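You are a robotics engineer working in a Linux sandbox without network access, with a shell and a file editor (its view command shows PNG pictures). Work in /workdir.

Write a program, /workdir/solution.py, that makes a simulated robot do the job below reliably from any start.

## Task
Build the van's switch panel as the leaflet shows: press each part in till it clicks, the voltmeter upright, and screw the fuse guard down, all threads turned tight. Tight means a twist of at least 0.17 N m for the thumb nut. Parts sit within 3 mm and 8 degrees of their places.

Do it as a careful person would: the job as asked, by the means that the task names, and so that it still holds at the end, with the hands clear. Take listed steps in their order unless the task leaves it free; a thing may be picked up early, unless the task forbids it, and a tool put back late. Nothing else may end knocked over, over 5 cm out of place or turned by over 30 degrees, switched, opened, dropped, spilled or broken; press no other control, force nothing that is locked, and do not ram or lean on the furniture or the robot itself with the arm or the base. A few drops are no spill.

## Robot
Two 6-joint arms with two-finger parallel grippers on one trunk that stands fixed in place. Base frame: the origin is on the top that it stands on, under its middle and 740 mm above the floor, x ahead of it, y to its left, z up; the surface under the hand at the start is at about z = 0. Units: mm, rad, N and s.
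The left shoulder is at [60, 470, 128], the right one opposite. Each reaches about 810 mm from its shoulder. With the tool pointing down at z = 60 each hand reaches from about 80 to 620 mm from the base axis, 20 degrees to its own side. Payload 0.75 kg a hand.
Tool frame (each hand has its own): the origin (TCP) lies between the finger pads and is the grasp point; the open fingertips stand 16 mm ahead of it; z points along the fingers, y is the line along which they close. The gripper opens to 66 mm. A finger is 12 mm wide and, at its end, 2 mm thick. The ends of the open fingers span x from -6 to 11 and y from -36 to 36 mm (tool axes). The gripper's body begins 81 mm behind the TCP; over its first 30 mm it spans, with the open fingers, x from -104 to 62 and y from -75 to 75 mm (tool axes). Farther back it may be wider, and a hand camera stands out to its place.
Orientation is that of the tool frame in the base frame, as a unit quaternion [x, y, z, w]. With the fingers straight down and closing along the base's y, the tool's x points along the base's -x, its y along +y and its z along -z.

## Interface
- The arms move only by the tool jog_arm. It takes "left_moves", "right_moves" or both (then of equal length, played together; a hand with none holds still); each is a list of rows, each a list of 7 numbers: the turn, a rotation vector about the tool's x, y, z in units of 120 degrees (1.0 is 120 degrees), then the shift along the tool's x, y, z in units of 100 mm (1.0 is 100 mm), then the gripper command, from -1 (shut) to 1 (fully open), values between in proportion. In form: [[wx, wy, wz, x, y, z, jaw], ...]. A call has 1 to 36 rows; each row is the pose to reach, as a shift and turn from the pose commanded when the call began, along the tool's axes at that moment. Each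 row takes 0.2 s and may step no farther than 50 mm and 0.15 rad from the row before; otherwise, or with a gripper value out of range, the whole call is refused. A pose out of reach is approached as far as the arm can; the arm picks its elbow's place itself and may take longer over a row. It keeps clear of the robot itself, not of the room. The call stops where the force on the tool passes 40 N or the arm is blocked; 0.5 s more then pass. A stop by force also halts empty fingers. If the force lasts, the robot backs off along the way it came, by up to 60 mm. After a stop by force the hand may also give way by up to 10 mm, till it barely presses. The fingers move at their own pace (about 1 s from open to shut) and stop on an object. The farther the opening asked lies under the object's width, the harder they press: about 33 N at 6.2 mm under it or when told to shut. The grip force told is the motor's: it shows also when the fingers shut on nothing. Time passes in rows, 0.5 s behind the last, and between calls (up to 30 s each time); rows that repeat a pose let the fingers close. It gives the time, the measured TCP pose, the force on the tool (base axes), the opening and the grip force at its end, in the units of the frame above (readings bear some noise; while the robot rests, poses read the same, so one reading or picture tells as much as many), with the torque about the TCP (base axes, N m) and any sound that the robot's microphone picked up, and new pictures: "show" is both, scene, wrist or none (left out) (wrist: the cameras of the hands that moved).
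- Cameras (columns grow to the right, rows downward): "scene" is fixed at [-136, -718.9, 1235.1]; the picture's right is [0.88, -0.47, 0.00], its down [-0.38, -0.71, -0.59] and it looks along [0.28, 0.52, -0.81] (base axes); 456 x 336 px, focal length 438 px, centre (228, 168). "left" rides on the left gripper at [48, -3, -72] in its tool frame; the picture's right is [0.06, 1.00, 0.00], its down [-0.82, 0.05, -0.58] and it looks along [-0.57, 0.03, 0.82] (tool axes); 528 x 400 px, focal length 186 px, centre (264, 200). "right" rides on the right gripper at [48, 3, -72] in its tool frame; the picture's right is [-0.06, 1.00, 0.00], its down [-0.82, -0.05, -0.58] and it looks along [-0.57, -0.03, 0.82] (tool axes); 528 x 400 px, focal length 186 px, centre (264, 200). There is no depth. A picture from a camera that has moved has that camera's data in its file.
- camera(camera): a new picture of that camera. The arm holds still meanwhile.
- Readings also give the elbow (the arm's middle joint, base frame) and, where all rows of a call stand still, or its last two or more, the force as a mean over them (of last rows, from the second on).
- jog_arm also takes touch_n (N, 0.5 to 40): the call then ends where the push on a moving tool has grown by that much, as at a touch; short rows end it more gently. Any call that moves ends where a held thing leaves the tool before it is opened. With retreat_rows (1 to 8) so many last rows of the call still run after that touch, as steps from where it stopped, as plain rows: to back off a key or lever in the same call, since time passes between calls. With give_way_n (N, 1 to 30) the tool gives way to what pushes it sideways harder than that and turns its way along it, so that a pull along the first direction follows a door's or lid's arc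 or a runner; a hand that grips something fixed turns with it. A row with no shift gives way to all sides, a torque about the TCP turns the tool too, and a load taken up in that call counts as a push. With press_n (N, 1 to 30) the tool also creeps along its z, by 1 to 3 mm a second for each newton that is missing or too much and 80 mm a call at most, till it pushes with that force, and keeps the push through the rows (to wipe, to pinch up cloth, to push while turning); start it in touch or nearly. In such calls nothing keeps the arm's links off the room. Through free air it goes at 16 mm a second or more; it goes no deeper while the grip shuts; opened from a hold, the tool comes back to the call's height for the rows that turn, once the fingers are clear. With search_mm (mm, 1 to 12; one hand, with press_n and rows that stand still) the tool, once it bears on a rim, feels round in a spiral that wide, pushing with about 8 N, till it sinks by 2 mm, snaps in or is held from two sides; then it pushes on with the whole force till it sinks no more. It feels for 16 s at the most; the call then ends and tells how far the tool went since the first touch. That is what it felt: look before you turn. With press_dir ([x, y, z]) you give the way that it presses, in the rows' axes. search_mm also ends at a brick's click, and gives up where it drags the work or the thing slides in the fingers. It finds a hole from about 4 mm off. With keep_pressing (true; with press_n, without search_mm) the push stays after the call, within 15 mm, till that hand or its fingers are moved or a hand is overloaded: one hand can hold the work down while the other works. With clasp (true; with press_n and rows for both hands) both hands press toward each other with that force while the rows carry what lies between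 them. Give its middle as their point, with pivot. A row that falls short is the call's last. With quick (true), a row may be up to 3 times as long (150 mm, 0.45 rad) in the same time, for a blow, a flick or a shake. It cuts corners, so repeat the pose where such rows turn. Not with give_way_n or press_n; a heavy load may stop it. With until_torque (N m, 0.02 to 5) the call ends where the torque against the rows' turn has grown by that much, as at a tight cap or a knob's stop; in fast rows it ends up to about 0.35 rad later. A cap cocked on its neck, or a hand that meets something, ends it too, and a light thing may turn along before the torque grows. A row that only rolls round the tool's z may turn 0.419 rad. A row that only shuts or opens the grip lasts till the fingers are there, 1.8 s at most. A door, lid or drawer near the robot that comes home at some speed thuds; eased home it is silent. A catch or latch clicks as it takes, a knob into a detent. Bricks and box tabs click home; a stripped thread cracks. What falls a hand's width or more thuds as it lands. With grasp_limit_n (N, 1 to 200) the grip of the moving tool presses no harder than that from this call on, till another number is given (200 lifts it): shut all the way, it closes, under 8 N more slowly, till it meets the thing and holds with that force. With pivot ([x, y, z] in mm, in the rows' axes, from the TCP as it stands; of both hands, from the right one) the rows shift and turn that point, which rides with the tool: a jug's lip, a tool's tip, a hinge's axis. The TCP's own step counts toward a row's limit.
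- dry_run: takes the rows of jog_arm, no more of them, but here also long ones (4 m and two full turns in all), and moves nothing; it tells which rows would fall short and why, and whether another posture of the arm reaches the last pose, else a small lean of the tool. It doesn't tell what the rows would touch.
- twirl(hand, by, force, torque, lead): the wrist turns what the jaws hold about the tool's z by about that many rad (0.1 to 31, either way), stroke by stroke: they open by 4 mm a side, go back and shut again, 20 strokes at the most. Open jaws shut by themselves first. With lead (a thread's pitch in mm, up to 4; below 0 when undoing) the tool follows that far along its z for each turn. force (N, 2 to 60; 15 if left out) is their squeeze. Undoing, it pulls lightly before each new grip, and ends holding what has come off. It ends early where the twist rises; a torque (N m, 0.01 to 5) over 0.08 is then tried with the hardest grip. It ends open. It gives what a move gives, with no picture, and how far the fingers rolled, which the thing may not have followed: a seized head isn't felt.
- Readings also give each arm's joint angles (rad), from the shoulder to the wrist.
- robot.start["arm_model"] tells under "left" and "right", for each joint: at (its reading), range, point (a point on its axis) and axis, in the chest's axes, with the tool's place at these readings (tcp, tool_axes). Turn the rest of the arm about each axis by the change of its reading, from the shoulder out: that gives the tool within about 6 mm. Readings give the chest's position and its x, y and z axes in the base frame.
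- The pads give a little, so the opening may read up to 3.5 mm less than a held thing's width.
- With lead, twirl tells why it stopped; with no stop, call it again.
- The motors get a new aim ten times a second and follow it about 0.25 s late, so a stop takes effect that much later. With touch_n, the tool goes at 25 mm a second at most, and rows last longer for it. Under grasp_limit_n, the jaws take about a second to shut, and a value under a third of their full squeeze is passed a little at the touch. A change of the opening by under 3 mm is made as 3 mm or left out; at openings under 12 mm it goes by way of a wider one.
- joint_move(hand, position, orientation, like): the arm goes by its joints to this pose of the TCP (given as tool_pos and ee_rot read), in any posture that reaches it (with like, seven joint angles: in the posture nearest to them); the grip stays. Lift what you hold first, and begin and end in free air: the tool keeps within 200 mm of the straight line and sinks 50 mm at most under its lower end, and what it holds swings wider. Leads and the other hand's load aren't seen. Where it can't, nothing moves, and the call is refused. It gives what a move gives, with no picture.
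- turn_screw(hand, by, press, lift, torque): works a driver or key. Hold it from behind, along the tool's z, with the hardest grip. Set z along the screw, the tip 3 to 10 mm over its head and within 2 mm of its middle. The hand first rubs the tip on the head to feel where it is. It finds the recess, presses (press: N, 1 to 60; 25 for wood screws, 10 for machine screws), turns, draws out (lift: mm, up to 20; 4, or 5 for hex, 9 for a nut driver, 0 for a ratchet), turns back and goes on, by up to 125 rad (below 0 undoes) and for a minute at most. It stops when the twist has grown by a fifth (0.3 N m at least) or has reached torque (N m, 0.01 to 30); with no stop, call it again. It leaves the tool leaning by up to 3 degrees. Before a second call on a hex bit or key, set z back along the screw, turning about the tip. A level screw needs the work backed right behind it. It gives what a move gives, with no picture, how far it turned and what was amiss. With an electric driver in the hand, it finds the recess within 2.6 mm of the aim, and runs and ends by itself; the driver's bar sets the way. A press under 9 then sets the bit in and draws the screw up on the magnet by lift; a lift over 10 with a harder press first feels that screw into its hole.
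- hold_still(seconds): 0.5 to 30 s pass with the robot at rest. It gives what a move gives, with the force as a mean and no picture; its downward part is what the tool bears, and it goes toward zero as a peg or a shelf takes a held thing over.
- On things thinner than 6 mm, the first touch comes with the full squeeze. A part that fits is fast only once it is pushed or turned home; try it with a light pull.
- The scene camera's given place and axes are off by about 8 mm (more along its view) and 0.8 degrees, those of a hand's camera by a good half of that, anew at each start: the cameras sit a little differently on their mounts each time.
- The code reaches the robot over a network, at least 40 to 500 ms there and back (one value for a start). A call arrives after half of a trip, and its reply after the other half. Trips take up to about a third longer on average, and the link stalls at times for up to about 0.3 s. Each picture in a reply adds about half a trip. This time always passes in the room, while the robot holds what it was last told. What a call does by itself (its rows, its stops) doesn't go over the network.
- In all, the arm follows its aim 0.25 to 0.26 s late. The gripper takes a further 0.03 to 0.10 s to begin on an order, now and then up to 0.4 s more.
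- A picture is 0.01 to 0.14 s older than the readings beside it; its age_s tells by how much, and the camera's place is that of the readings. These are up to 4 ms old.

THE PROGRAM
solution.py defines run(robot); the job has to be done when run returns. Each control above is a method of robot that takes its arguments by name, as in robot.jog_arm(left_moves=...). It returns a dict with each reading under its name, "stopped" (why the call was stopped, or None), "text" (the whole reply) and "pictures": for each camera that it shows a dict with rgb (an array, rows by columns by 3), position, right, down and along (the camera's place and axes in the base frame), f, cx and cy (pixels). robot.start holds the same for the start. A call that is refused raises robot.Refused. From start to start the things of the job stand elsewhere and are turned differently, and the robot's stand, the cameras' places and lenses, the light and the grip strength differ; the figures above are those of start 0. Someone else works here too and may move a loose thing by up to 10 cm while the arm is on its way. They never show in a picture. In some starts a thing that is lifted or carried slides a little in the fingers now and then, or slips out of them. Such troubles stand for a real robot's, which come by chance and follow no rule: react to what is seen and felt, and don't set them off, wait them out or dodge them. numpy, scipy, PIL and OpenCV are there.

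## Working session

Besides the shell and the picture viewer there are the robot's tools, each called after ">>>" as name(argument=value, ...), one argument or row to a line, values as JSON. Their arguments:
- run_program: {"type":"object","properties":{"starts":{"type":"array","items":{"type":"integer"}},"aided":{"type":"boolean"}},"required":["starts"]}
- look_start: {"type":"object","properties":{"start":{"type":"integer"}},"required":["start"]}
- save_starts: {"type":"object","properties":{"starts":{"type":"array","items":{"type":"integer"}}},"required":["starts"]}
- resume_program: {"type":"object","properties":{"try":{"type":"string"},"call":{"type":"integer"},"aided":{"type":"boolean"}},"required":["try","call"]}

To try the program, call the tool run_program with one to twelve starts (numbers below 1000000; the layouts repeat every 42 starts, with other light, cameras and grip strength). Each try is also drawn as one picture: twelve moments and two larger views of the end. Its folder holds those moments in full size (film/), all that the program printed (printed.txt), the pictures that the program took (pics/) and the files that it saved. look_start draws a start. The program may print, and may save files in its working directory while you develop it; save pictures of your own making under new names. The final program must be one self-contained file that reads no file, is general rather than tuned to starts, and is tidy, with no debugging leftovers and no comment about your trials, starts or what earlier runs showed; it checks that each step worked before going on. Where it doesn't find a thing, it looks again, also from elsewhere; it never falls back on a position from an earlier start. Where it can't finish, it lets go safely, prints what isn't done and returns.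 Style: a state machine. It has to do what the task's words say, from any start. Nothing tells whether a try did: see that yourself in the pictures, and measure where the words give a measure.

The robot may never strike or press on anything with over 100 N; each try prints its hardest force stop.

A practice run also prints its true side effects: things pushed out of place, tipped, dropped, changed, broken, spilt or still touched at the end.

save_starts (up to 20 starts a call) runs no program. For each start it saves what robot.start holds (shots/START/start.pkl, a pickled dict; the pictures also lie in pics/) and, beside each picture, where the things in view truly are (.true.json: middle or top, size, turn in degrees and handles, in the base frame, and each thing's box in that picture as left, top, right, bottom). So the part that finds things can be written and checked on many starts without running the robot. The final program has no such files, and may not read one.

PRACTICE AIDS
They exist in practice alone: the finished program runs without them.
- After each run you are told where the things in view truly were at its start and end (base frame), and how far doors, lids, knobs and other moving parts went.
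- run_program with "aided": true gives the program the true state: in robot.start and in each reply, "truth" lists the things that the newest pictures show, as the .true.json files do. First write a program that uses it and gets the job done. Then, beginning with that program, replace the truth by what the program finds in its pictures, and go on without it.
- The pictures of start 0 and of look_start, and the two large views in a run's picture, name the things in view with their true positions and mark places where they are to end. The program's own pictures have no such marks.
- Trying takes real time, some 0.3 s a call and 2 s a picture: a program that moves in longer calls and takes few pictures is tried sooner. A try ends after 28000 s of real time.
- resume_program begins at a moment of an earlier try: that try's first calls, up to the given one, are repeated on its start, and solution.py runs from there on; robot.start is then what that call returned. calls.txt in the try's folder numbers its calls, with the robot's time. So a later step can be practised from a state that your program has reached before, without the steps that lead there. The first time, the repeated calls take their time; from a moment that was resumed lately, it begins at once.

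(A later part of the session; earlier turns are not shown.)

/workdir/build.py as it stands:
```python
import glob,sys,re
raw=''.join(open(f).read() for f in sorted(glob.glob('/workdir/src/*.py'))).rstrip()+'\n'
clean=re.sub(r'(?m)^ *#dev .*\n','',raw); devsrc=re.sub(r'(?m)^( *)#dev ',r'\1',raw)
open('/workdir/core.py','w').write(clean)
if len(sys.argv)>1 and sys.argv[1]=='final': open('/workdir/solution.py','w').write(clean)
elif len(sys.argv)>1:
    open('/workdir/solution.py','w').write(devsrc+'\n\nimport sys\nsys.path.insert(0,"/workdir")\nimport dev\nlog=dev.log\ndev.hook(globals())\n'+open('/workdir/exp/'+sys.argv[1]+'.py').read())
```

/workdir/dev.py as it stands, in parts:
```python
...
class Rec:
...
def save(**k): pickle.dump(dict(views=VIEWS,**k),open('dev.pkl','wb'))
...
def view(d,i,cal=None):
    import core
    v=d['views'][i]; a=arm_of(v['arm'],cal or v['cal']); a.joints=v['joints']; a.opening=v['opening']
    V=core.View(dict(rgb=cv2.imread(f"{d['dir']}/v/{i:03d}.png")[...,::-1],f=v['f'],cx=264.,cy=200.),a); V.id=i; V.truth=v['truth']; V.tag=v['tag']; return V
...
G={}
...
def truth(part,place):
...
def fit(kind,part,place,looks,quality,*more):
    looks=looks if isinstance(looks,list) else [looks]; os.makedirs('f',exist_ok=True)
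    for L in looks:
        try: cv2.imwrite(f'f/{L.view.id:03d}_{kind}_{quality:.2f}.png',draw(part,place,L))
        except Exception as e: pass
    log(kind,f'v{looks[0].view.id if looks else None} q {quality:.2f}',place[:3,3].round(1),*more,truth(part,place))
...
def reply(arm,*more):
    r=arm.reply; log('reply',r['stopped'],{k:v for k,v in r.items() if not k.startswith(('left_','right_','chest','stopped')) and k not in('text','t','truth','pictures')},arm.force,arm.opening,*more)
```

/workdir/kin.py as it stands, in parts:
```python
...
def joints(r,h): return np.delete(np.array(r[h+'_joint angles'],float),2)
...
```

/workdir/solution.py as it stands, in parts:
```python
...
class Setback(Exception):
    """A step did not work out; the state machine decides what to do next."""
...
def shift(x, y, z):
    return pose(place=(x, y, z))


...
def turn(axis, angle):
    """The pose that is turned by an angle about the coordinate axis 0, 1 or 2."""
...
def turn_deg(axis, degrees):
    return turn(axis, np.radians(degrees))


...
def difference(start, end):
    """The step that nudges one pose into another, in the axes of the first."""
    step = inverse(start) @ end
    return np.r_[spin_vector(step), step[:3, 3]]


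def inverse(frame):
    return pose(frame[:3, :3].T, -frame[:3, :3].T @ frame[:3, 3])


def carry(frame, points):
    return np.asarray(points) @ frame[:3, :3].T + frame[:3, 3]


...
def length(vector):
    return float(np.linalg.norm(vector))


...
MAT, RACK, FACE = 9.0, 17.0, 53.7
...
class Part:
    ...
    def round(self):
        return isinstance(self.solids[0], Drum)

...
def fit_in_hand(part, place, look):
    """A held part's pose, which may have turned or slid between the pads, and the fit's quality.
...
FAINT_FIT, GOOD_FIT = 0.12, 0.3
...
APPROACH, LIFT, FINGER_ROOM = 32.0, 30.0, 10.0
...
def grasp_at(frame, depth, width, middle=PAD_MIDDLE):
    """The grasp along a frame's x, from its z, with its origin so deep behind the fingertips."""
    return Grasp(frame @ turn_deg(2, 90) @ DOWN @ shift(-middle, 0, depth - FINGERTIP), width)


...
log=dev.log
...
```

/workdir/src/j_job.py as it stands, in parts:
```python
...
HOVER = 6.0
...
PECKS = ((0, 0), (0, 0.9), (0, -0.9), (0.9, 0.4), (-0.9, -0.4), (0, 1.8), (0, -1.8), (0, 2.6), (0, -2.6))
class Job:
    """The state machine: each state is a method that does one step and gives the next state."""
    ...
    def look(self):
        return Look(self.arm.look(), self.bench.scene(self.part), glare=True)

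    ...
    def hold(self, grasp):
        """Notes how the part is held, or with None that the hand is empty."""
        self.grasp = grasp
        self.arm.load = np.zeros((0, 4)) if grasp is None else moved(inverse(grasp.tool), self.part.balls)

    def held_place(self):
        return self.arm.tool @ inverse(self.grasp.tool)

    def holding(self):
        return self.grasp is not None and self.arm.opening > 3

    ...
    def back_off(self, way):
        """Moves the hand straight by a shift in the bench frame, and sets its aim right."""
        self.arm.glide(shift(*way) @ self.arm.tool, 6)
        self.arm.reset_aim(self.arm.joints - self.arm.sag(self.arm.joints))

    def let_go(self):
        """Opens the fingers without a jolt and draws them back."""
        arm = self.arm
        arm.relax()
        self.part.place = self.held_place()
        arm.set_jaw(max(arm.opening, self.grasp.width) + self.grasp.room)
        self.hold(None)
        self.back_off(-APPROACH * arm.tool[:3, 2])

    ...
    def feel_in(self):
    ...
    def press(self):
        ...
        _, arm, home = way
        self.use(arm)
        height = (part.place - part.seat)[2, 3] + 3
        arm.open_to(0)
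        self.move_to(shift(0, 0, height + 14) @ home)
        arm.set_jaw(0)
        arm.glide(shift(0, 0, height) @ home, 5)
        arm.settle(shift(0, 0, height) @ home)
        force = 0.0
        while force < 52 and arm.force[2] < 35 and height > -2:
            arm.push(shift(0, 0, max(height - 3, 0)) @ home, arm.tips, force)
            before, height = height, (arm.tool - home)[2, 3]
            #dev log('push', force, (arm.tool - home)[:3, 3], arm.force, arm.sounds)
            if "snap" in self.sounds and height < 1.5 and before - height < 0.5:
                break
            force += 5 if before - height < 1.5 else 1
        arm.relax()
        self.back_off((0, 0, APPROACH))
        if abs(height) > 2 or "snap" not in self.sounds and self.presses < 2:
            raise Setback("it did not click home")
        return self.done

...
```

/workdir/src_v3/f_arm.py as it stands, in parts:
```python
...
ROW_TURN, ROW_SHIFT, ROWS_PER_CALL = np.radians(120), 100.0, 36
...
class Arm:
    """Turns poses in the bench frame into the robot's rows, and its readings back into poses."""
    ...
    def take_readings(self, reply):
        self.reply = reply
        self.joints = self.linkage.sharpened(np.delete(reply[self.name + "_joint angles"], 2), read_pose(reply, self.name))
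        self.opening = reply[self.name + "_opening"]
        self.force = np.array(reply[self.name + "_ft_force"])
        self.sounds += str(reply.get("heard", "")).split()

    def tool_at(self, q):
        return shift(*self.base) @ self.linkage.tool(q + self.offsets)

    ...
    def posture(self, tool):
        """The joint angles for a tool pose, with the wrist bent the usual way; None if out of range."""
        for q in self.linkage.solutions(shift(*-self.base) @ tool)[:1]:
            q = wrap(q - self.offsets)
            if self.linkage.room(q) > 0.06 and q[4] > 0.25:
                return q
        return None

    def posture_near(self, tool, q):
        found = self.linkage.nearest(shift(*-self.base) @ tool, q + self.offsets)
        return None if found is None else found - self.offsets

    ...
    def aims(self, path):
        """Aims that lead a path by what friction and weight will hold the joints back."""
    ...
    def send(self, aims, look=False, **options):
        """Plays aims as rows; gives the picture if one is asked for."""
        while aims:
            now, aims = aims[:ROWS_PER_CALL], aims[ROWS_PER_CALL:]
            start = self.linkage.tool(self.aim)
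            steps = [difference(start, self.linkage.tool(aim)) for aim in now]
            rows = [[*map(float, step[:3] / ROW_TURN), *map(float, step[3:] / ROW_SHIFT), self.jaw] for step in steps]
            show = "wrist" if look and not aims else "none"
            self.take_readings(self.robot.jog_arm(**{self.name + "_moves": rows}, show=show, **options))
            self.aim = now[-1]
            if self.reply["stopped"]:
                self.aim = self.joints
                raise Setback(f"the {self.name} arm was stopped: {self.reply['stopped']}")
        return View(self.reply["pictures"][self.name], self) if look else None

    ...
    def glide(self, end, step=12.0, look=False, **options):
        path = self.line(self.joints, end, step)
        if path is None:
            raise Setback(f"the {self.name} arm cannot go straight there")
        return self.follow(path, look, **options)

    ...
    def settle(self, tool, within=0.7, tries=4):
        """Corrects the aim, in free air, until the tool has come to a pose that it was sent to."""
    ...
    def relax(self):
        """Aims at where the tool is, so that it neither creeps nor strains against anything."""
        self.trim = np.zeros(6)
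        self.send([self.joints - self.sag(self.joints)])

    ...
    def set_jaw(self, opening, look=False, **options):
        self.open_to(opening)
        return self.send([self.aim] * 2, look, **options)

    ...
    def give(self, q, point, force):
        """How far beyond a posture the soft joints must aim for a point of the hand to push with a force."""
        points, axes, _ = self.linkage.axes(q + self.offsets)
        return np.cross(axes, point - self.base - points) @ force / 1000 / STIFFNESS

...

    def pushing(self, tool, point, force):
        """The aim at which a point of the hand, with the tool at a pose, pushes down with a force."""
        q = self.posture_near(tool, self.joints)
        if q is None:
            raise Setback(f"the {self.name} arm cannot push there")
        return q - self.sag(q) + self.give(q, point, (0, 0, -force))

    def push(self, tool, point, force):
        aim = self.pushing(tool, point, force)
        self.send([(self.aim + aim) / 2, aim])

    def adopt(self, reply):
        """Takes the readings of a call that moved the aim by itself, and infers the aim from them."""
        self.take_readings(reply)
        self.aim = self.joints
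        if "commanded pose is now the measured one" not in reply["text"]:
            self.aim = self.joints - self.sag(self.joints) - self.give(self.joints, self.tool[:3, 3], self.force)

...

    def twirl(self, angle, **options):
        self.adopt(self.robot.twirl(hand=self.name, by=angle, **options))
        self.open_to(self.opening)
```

```bash
cd /workdir && python3 - <<'E'
def sub(f,a,b):
    s=open(f).read(); assert s.count(a)==1,(f,a,s.count(a)); open(f,'w').write(s.replace(a,b))
def between(f,a,b,new):
    s=open(f).read(); i=s.index(a); j=s.index(b,i) if b else len(s); open(f,'w').write(s[:i]+new+s[j:])
A='src/f_arm.py'
between(A,"    def pushing(self","    def adopt(",'''    def push(self, tools, point, forces):
        """Goes through tool poses, one to a row, while a point of the hand pushes down with some forces."""
        path = [self.joints]
        for tool in tools:
            path.append(self.posture_near(tool, path[-1]))
            if path[-1] is None:
                raise Setback(f"the {self.name} arm cannot push there")
        self.send([aim + self.give(q, point, (0, 0, -force))
                   for aim, q, force in zip(self.aims(path[1:]), path[1:], np.broadcast_to(forces, len(tools)))])

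    def roll(self, angle, step=0.4):
        """Rolls the hand about the tool's z by the last joint alone; gives the twist that then resists it."""
        count = int(abs(angle) / step) + 1
        self.send([self.aim + np.eye(6)[5] * self.linkage.sense * angle * (i + 1) / count for i in range(count)])
        return -self.moment @ self.tool[:3, 2]

''')
between(A,"    def twirl(self",None,"")
s=open(A).read().rstrip()+"\n\n\n"; open(A,'w').write(s)
sub(A,'''        self.force = np.array(reply[self.name + "_ft_force"])
''','''        self.force, self.moment = np.array(reply[self.name + "_ft_force"]), np.array(reply[self.name + "_moment"])
''')
J='src/j_job.py'
between(J,"        force = 0.0\n        while force < 52","        arm.relax()\n        self.back_off((0, 0, APPROACH))",'''        force = 0.0
        while force < 45 and arm.force[2] < 30 + 4 * self.presses and height > -2:
            arm.push([shift(0, 0, max(height - 2, 0)) @ home] * 2, arm.tips, (max(force - 2, 0), force))
            before, height = height, (arm.tool - home)[2, 3]
            #dev log('push', force, (arm.tool - home)[:3, 3], arm.force, arm.sounds)
            if "snap" in self.sounds and height < 1.5 and before - height < 0.5 or length((arm.tool - home)[:2, 3]) > 4.5:
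                break
            if before - height < 1:
                force += 4 if arm.force[2] < 24 else 2
''')
E
cat > exp/fz.py <<'E'
import os
START=int(os.getcwd().split('start')[-1])
NUTS=(0,1,8,10)
rng=np.random.default_rng(START)
def T(part,place):
    s=dev.truth(part,place); return s
def ttilt(part,place):
    try: return float(T(part,place).split('tilt')[-1])
    except: return 0
class Exp(Job):
    trial=START
    def choose(self):
        if not getattr(self,'cut',0):
            self.cut=1
            keep=('guard','nut') if START in NUTS else ('fuse',)
            for p in self.bench.parts:
                if p.kind not in keep: p.done=True
        return Job.choose(self)
    def check_grip(self,look):
        if self.part.kind!='fuse': return Job.check_grip(self,look)
        if not self.holding(): raise Setback('it has left the fingers')
        part,expected=self.part,self.held_place()
        place,q=fit_in_hand(part,expected,look); ch=difference(expected,place)
        dev.fit('hand',part,place,look,q,ch,self.arm.opening)
        pickle.dump(dict(expected=expected,name=part.name,view=look.view.id),open(f'f/{look.view.id:03d}.pkl','wb'))
        if length(ch[:3])<.02 and q>FAINT_FIT: self.hold(replace(self.grasp,tool=inverse(place)@look.view.tool))
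        return True
    def off(self): return (inverse(self.goal)@self.held_place())[:3,3]
    def tip(self): return carry(self.held_place(),(0,0,-9.5))
    def at(self,x,y,h,tilt=0):
        c=shift(7.2,0,-9.5); return self.goal@shift(x,y,h)@c@turn_deg(1,tilt)@inverse(c)@self.grasp.tool
    def land(self,x,y,F,tilt=0):
        arm=self.arm; e=self.part.entry
        arm.glide(self.at(x,y,e+2,tilt),4); arm.settle(self.at(x,y,e+2,tilt))
        arm.push([self.at(x,y,h,tilt) for h in (e+.8,e-.4,e-.4,e-.4,e-.4)],self.tip(),(0,0,0,F/2,F))
        return self.note('land',tilt)
    def note(self,w,tilt=0):
        o=(inverse(self.goal)@self.arm.tool@inverse(self.at(0,0,0,tilt))@self.goal@shift(0,0,-9.5))[:3,3]+(0,0,9.5); self.o=o
        log('  ',w,o,self.arm.force); return o[2]
    def leg(self,a,b,F,tilt=0,h=None):
        n=int(length(np.subtract(b,a))/.35)+1
        self.arm.push([self.at(*p,self.part.entry-.4 if h is None else h,tilt) for p in np.linspace(a,b,n+1)[1:]],self.tip(),F)
        return self.note('leg',tilt)
    def peck_in(self):
        arm,part=self.arm,self.part; e=part.entry; base=self.goal
        for k in range(6):
            m=self.trial%4; F=(2.5,4.5)[self.trial//4%2]; self.trial+=1
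            bias=rng.normal(size=2)*.4*(k>0); self.goal=base@shift(*bias,0); n=1
            if m==0:
                for n,p in enumerate(PECKS[:7],1):
                    h=self.land(*p,F)
                    if h<e-1.5: break
            elif m==1:
                h=self.land(0,0,F); pts=[(0,0),(0,1.4),(.4,-1.6),(-.6,2),(1.2,-2),(-1.2,2)]
                for n,(a,b) in enumerate(itertools.pairwise(pts),1):
                    if h<e-1.5: break
                    h=self.leg(a,b,F)
            elif m==2:
                h=self.land(-1.5,0,F,8); pts=[(-1.5,0),(-1.5,1.4),(-1.5,-1.6),(-1.5,2.2),(-1.5,-2.4)]
                for n,(a,b) in enumerate(itertools.pairwise(pts),1):
                    if h<e-1.2: break
                    h=self.leg(a,b,F,8)
                if h<e-1.2:
                    y=self.o[1]; h=self.leg((-1.5,y),(1,y),F,8,h)
                    arm.push([self.at(0,y,h,t) for t in (6,4,2,0)],self.tip(),F); h=self.note('untilt')
            else:
                h=self.land(0,0,F)
                if h>e-1.5:
                    n=2; arm.feel_in(3,F); dev.reply(arm); h=self.note('search')
            if h<e-1.5:
                arm.push([self.at(0,self.o[1],h-1)]*2,self.tip(),4); h=self.note('centre')
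            self.look(); t=ttilt(part,self.held_place())
            log('TRIAL',m,F,'n',n,'h',round(h,1),'tilt',t,'bias',bias,'end',self.o,arm.name,round(self.grasp.tilt),self.grasp.tool[2,0]>0,T(part,self.held_place()))
            if k==5 and h<5: return h
            arm.relax(); self.back_off((0,0,12)); self.goal=base
            if not self.holding(): raise Setback('left')
            arm.glide(self.at(0,0,e+HOVER),4); self.look(); t=ttilt(part,self.held_place()); log('lifted',T(part,self.held_place()))
            if t>5: break
        self.insertions=3
        return 99
    def insert(self):
        if self.part.kind=='nut':
            q=self.arm.posture(self.goal@self.grasp.tool); s=self.arm.linkage.sense
            self.goal=self.goal@turn(2,s*(q[5]+s*2.75))
        return Job.insert(self)
    def tw(self,w,t):
        a=self.arm; log('  ',w,'twist',round(t,3),'lag',round(np.degrees(a.aim[5]-a.joints[5])*a.linkage.sense,2),'q6',round(a.joints[5],3),(a.tool[:3,3]-self.goal[:3,3]),a.force,a.opening,a.sounds)
    def screw(self):
        arm,part=self.arm,self.part; e=part.entry; s=arm.linkage.sense
        at=lambda h,a=0: self.goal@shift(0,0,h)@turn(2,-a)@self.grasp.tool
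        arm.glide(at(e+2),4); arm.settle(at(e+2))
        p=self.goal[:3,3]
        arm.push([at(h) for h in (e+.5,e-1,e-1,e-1,e-1)],p,(0,0,0,2,4)); log('land',self.off(),arm.force)
        h=self.off()[2]
        arm.push([at(h-.5-a/6.3,a) for a in np.linspace(0,5.5,45)],p,3); log('turned',self.off(),arm.force,arm.moment); self.look(); log(T(part,self.goal))
        h=self.off()[2]; arm.glide(at(h+3.5,5.5),2); log('pull',self.off(),arm.force)
        if self.off()[2]>h+2.2: raise Setback('not on the thread')
        arm.glide(at(h,5.5),2); arm.relax(); arm.set_jaw(35); self.hold(None)
        tool=self.goal@grasp_at(shift(0,0,-1),0,25,0).tool
        q=arm.posture_near(tool,arm.joints); q[5]=-2.75*s; tool=arm.tool_at(q); tool[:3,3]=carry(self.goal,(0,0,15))
        lim=(6,9,12,16)[NUTS.index(START)]
        def regrip(lim):
            arm.set_jaw(35); arm.roll(-2.75-s*arm.aim[5]); arm.glide(tool); arm.settle(tool); arm.set_jaw(0,grasp_limit_n=lim); self.tw('grip',-arm.moment@arm.tool[:3,2])
        free=[]
        for k in range(10):
            regrip(lim)
            t=arm.roll(5.5); self.tw('stroke',t); free.append(t)
            if k>1 and t>min(free)+.09: break
        self.look(); log(T(part,self.goal))
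        regrip(200)
        for k in range(16 if part.name=='right nut' else 7):
            t=arm.roll(.02 if k<8 else .06); self.tw('step',t)
        arm.relax(); arm.set_jaw(35); self.back_off((0,0,30)); self.look(); log(T(part,self.goal))
        return self.done
import pickle
def run(robot):
    robot=dev.Rec(robot); job=Exp(robot); dev.G['_g']['Exp']=Exp
    dev.STATE['stop']=lambda j,n: (dev.STATE.get('t') or 0)>1000
    try: job.run(job.calibrate)
    finally: dev.save()
E
python3 build.py fz && python3 -c "import core" && python3 -m pyflakes solution.py 2>/dev/null | head
```

```text
(no output)
```

```bash
cd /workdir && python3 - <<'E'
def sub(f,a,b):
    s=open(f).read(); assert s.count(a)==1,(f,a,s.count(a)); open(f,'w').write(s.replace(a,b))
sub('src/f_arm.py',"rows = [[*map(float, step[:3] / ROW_TURN), *map(float, step[3:] / ROW_SHIFT), self.jaw] for step in steps]","rows = [np.r_[step[:3] / ROW_TURN, step[3:] / ROW_SHIFT, self.jaw].round(9).tolist() for step in steps]")
E
python3 build.py fz
```

```text
(no output)
```

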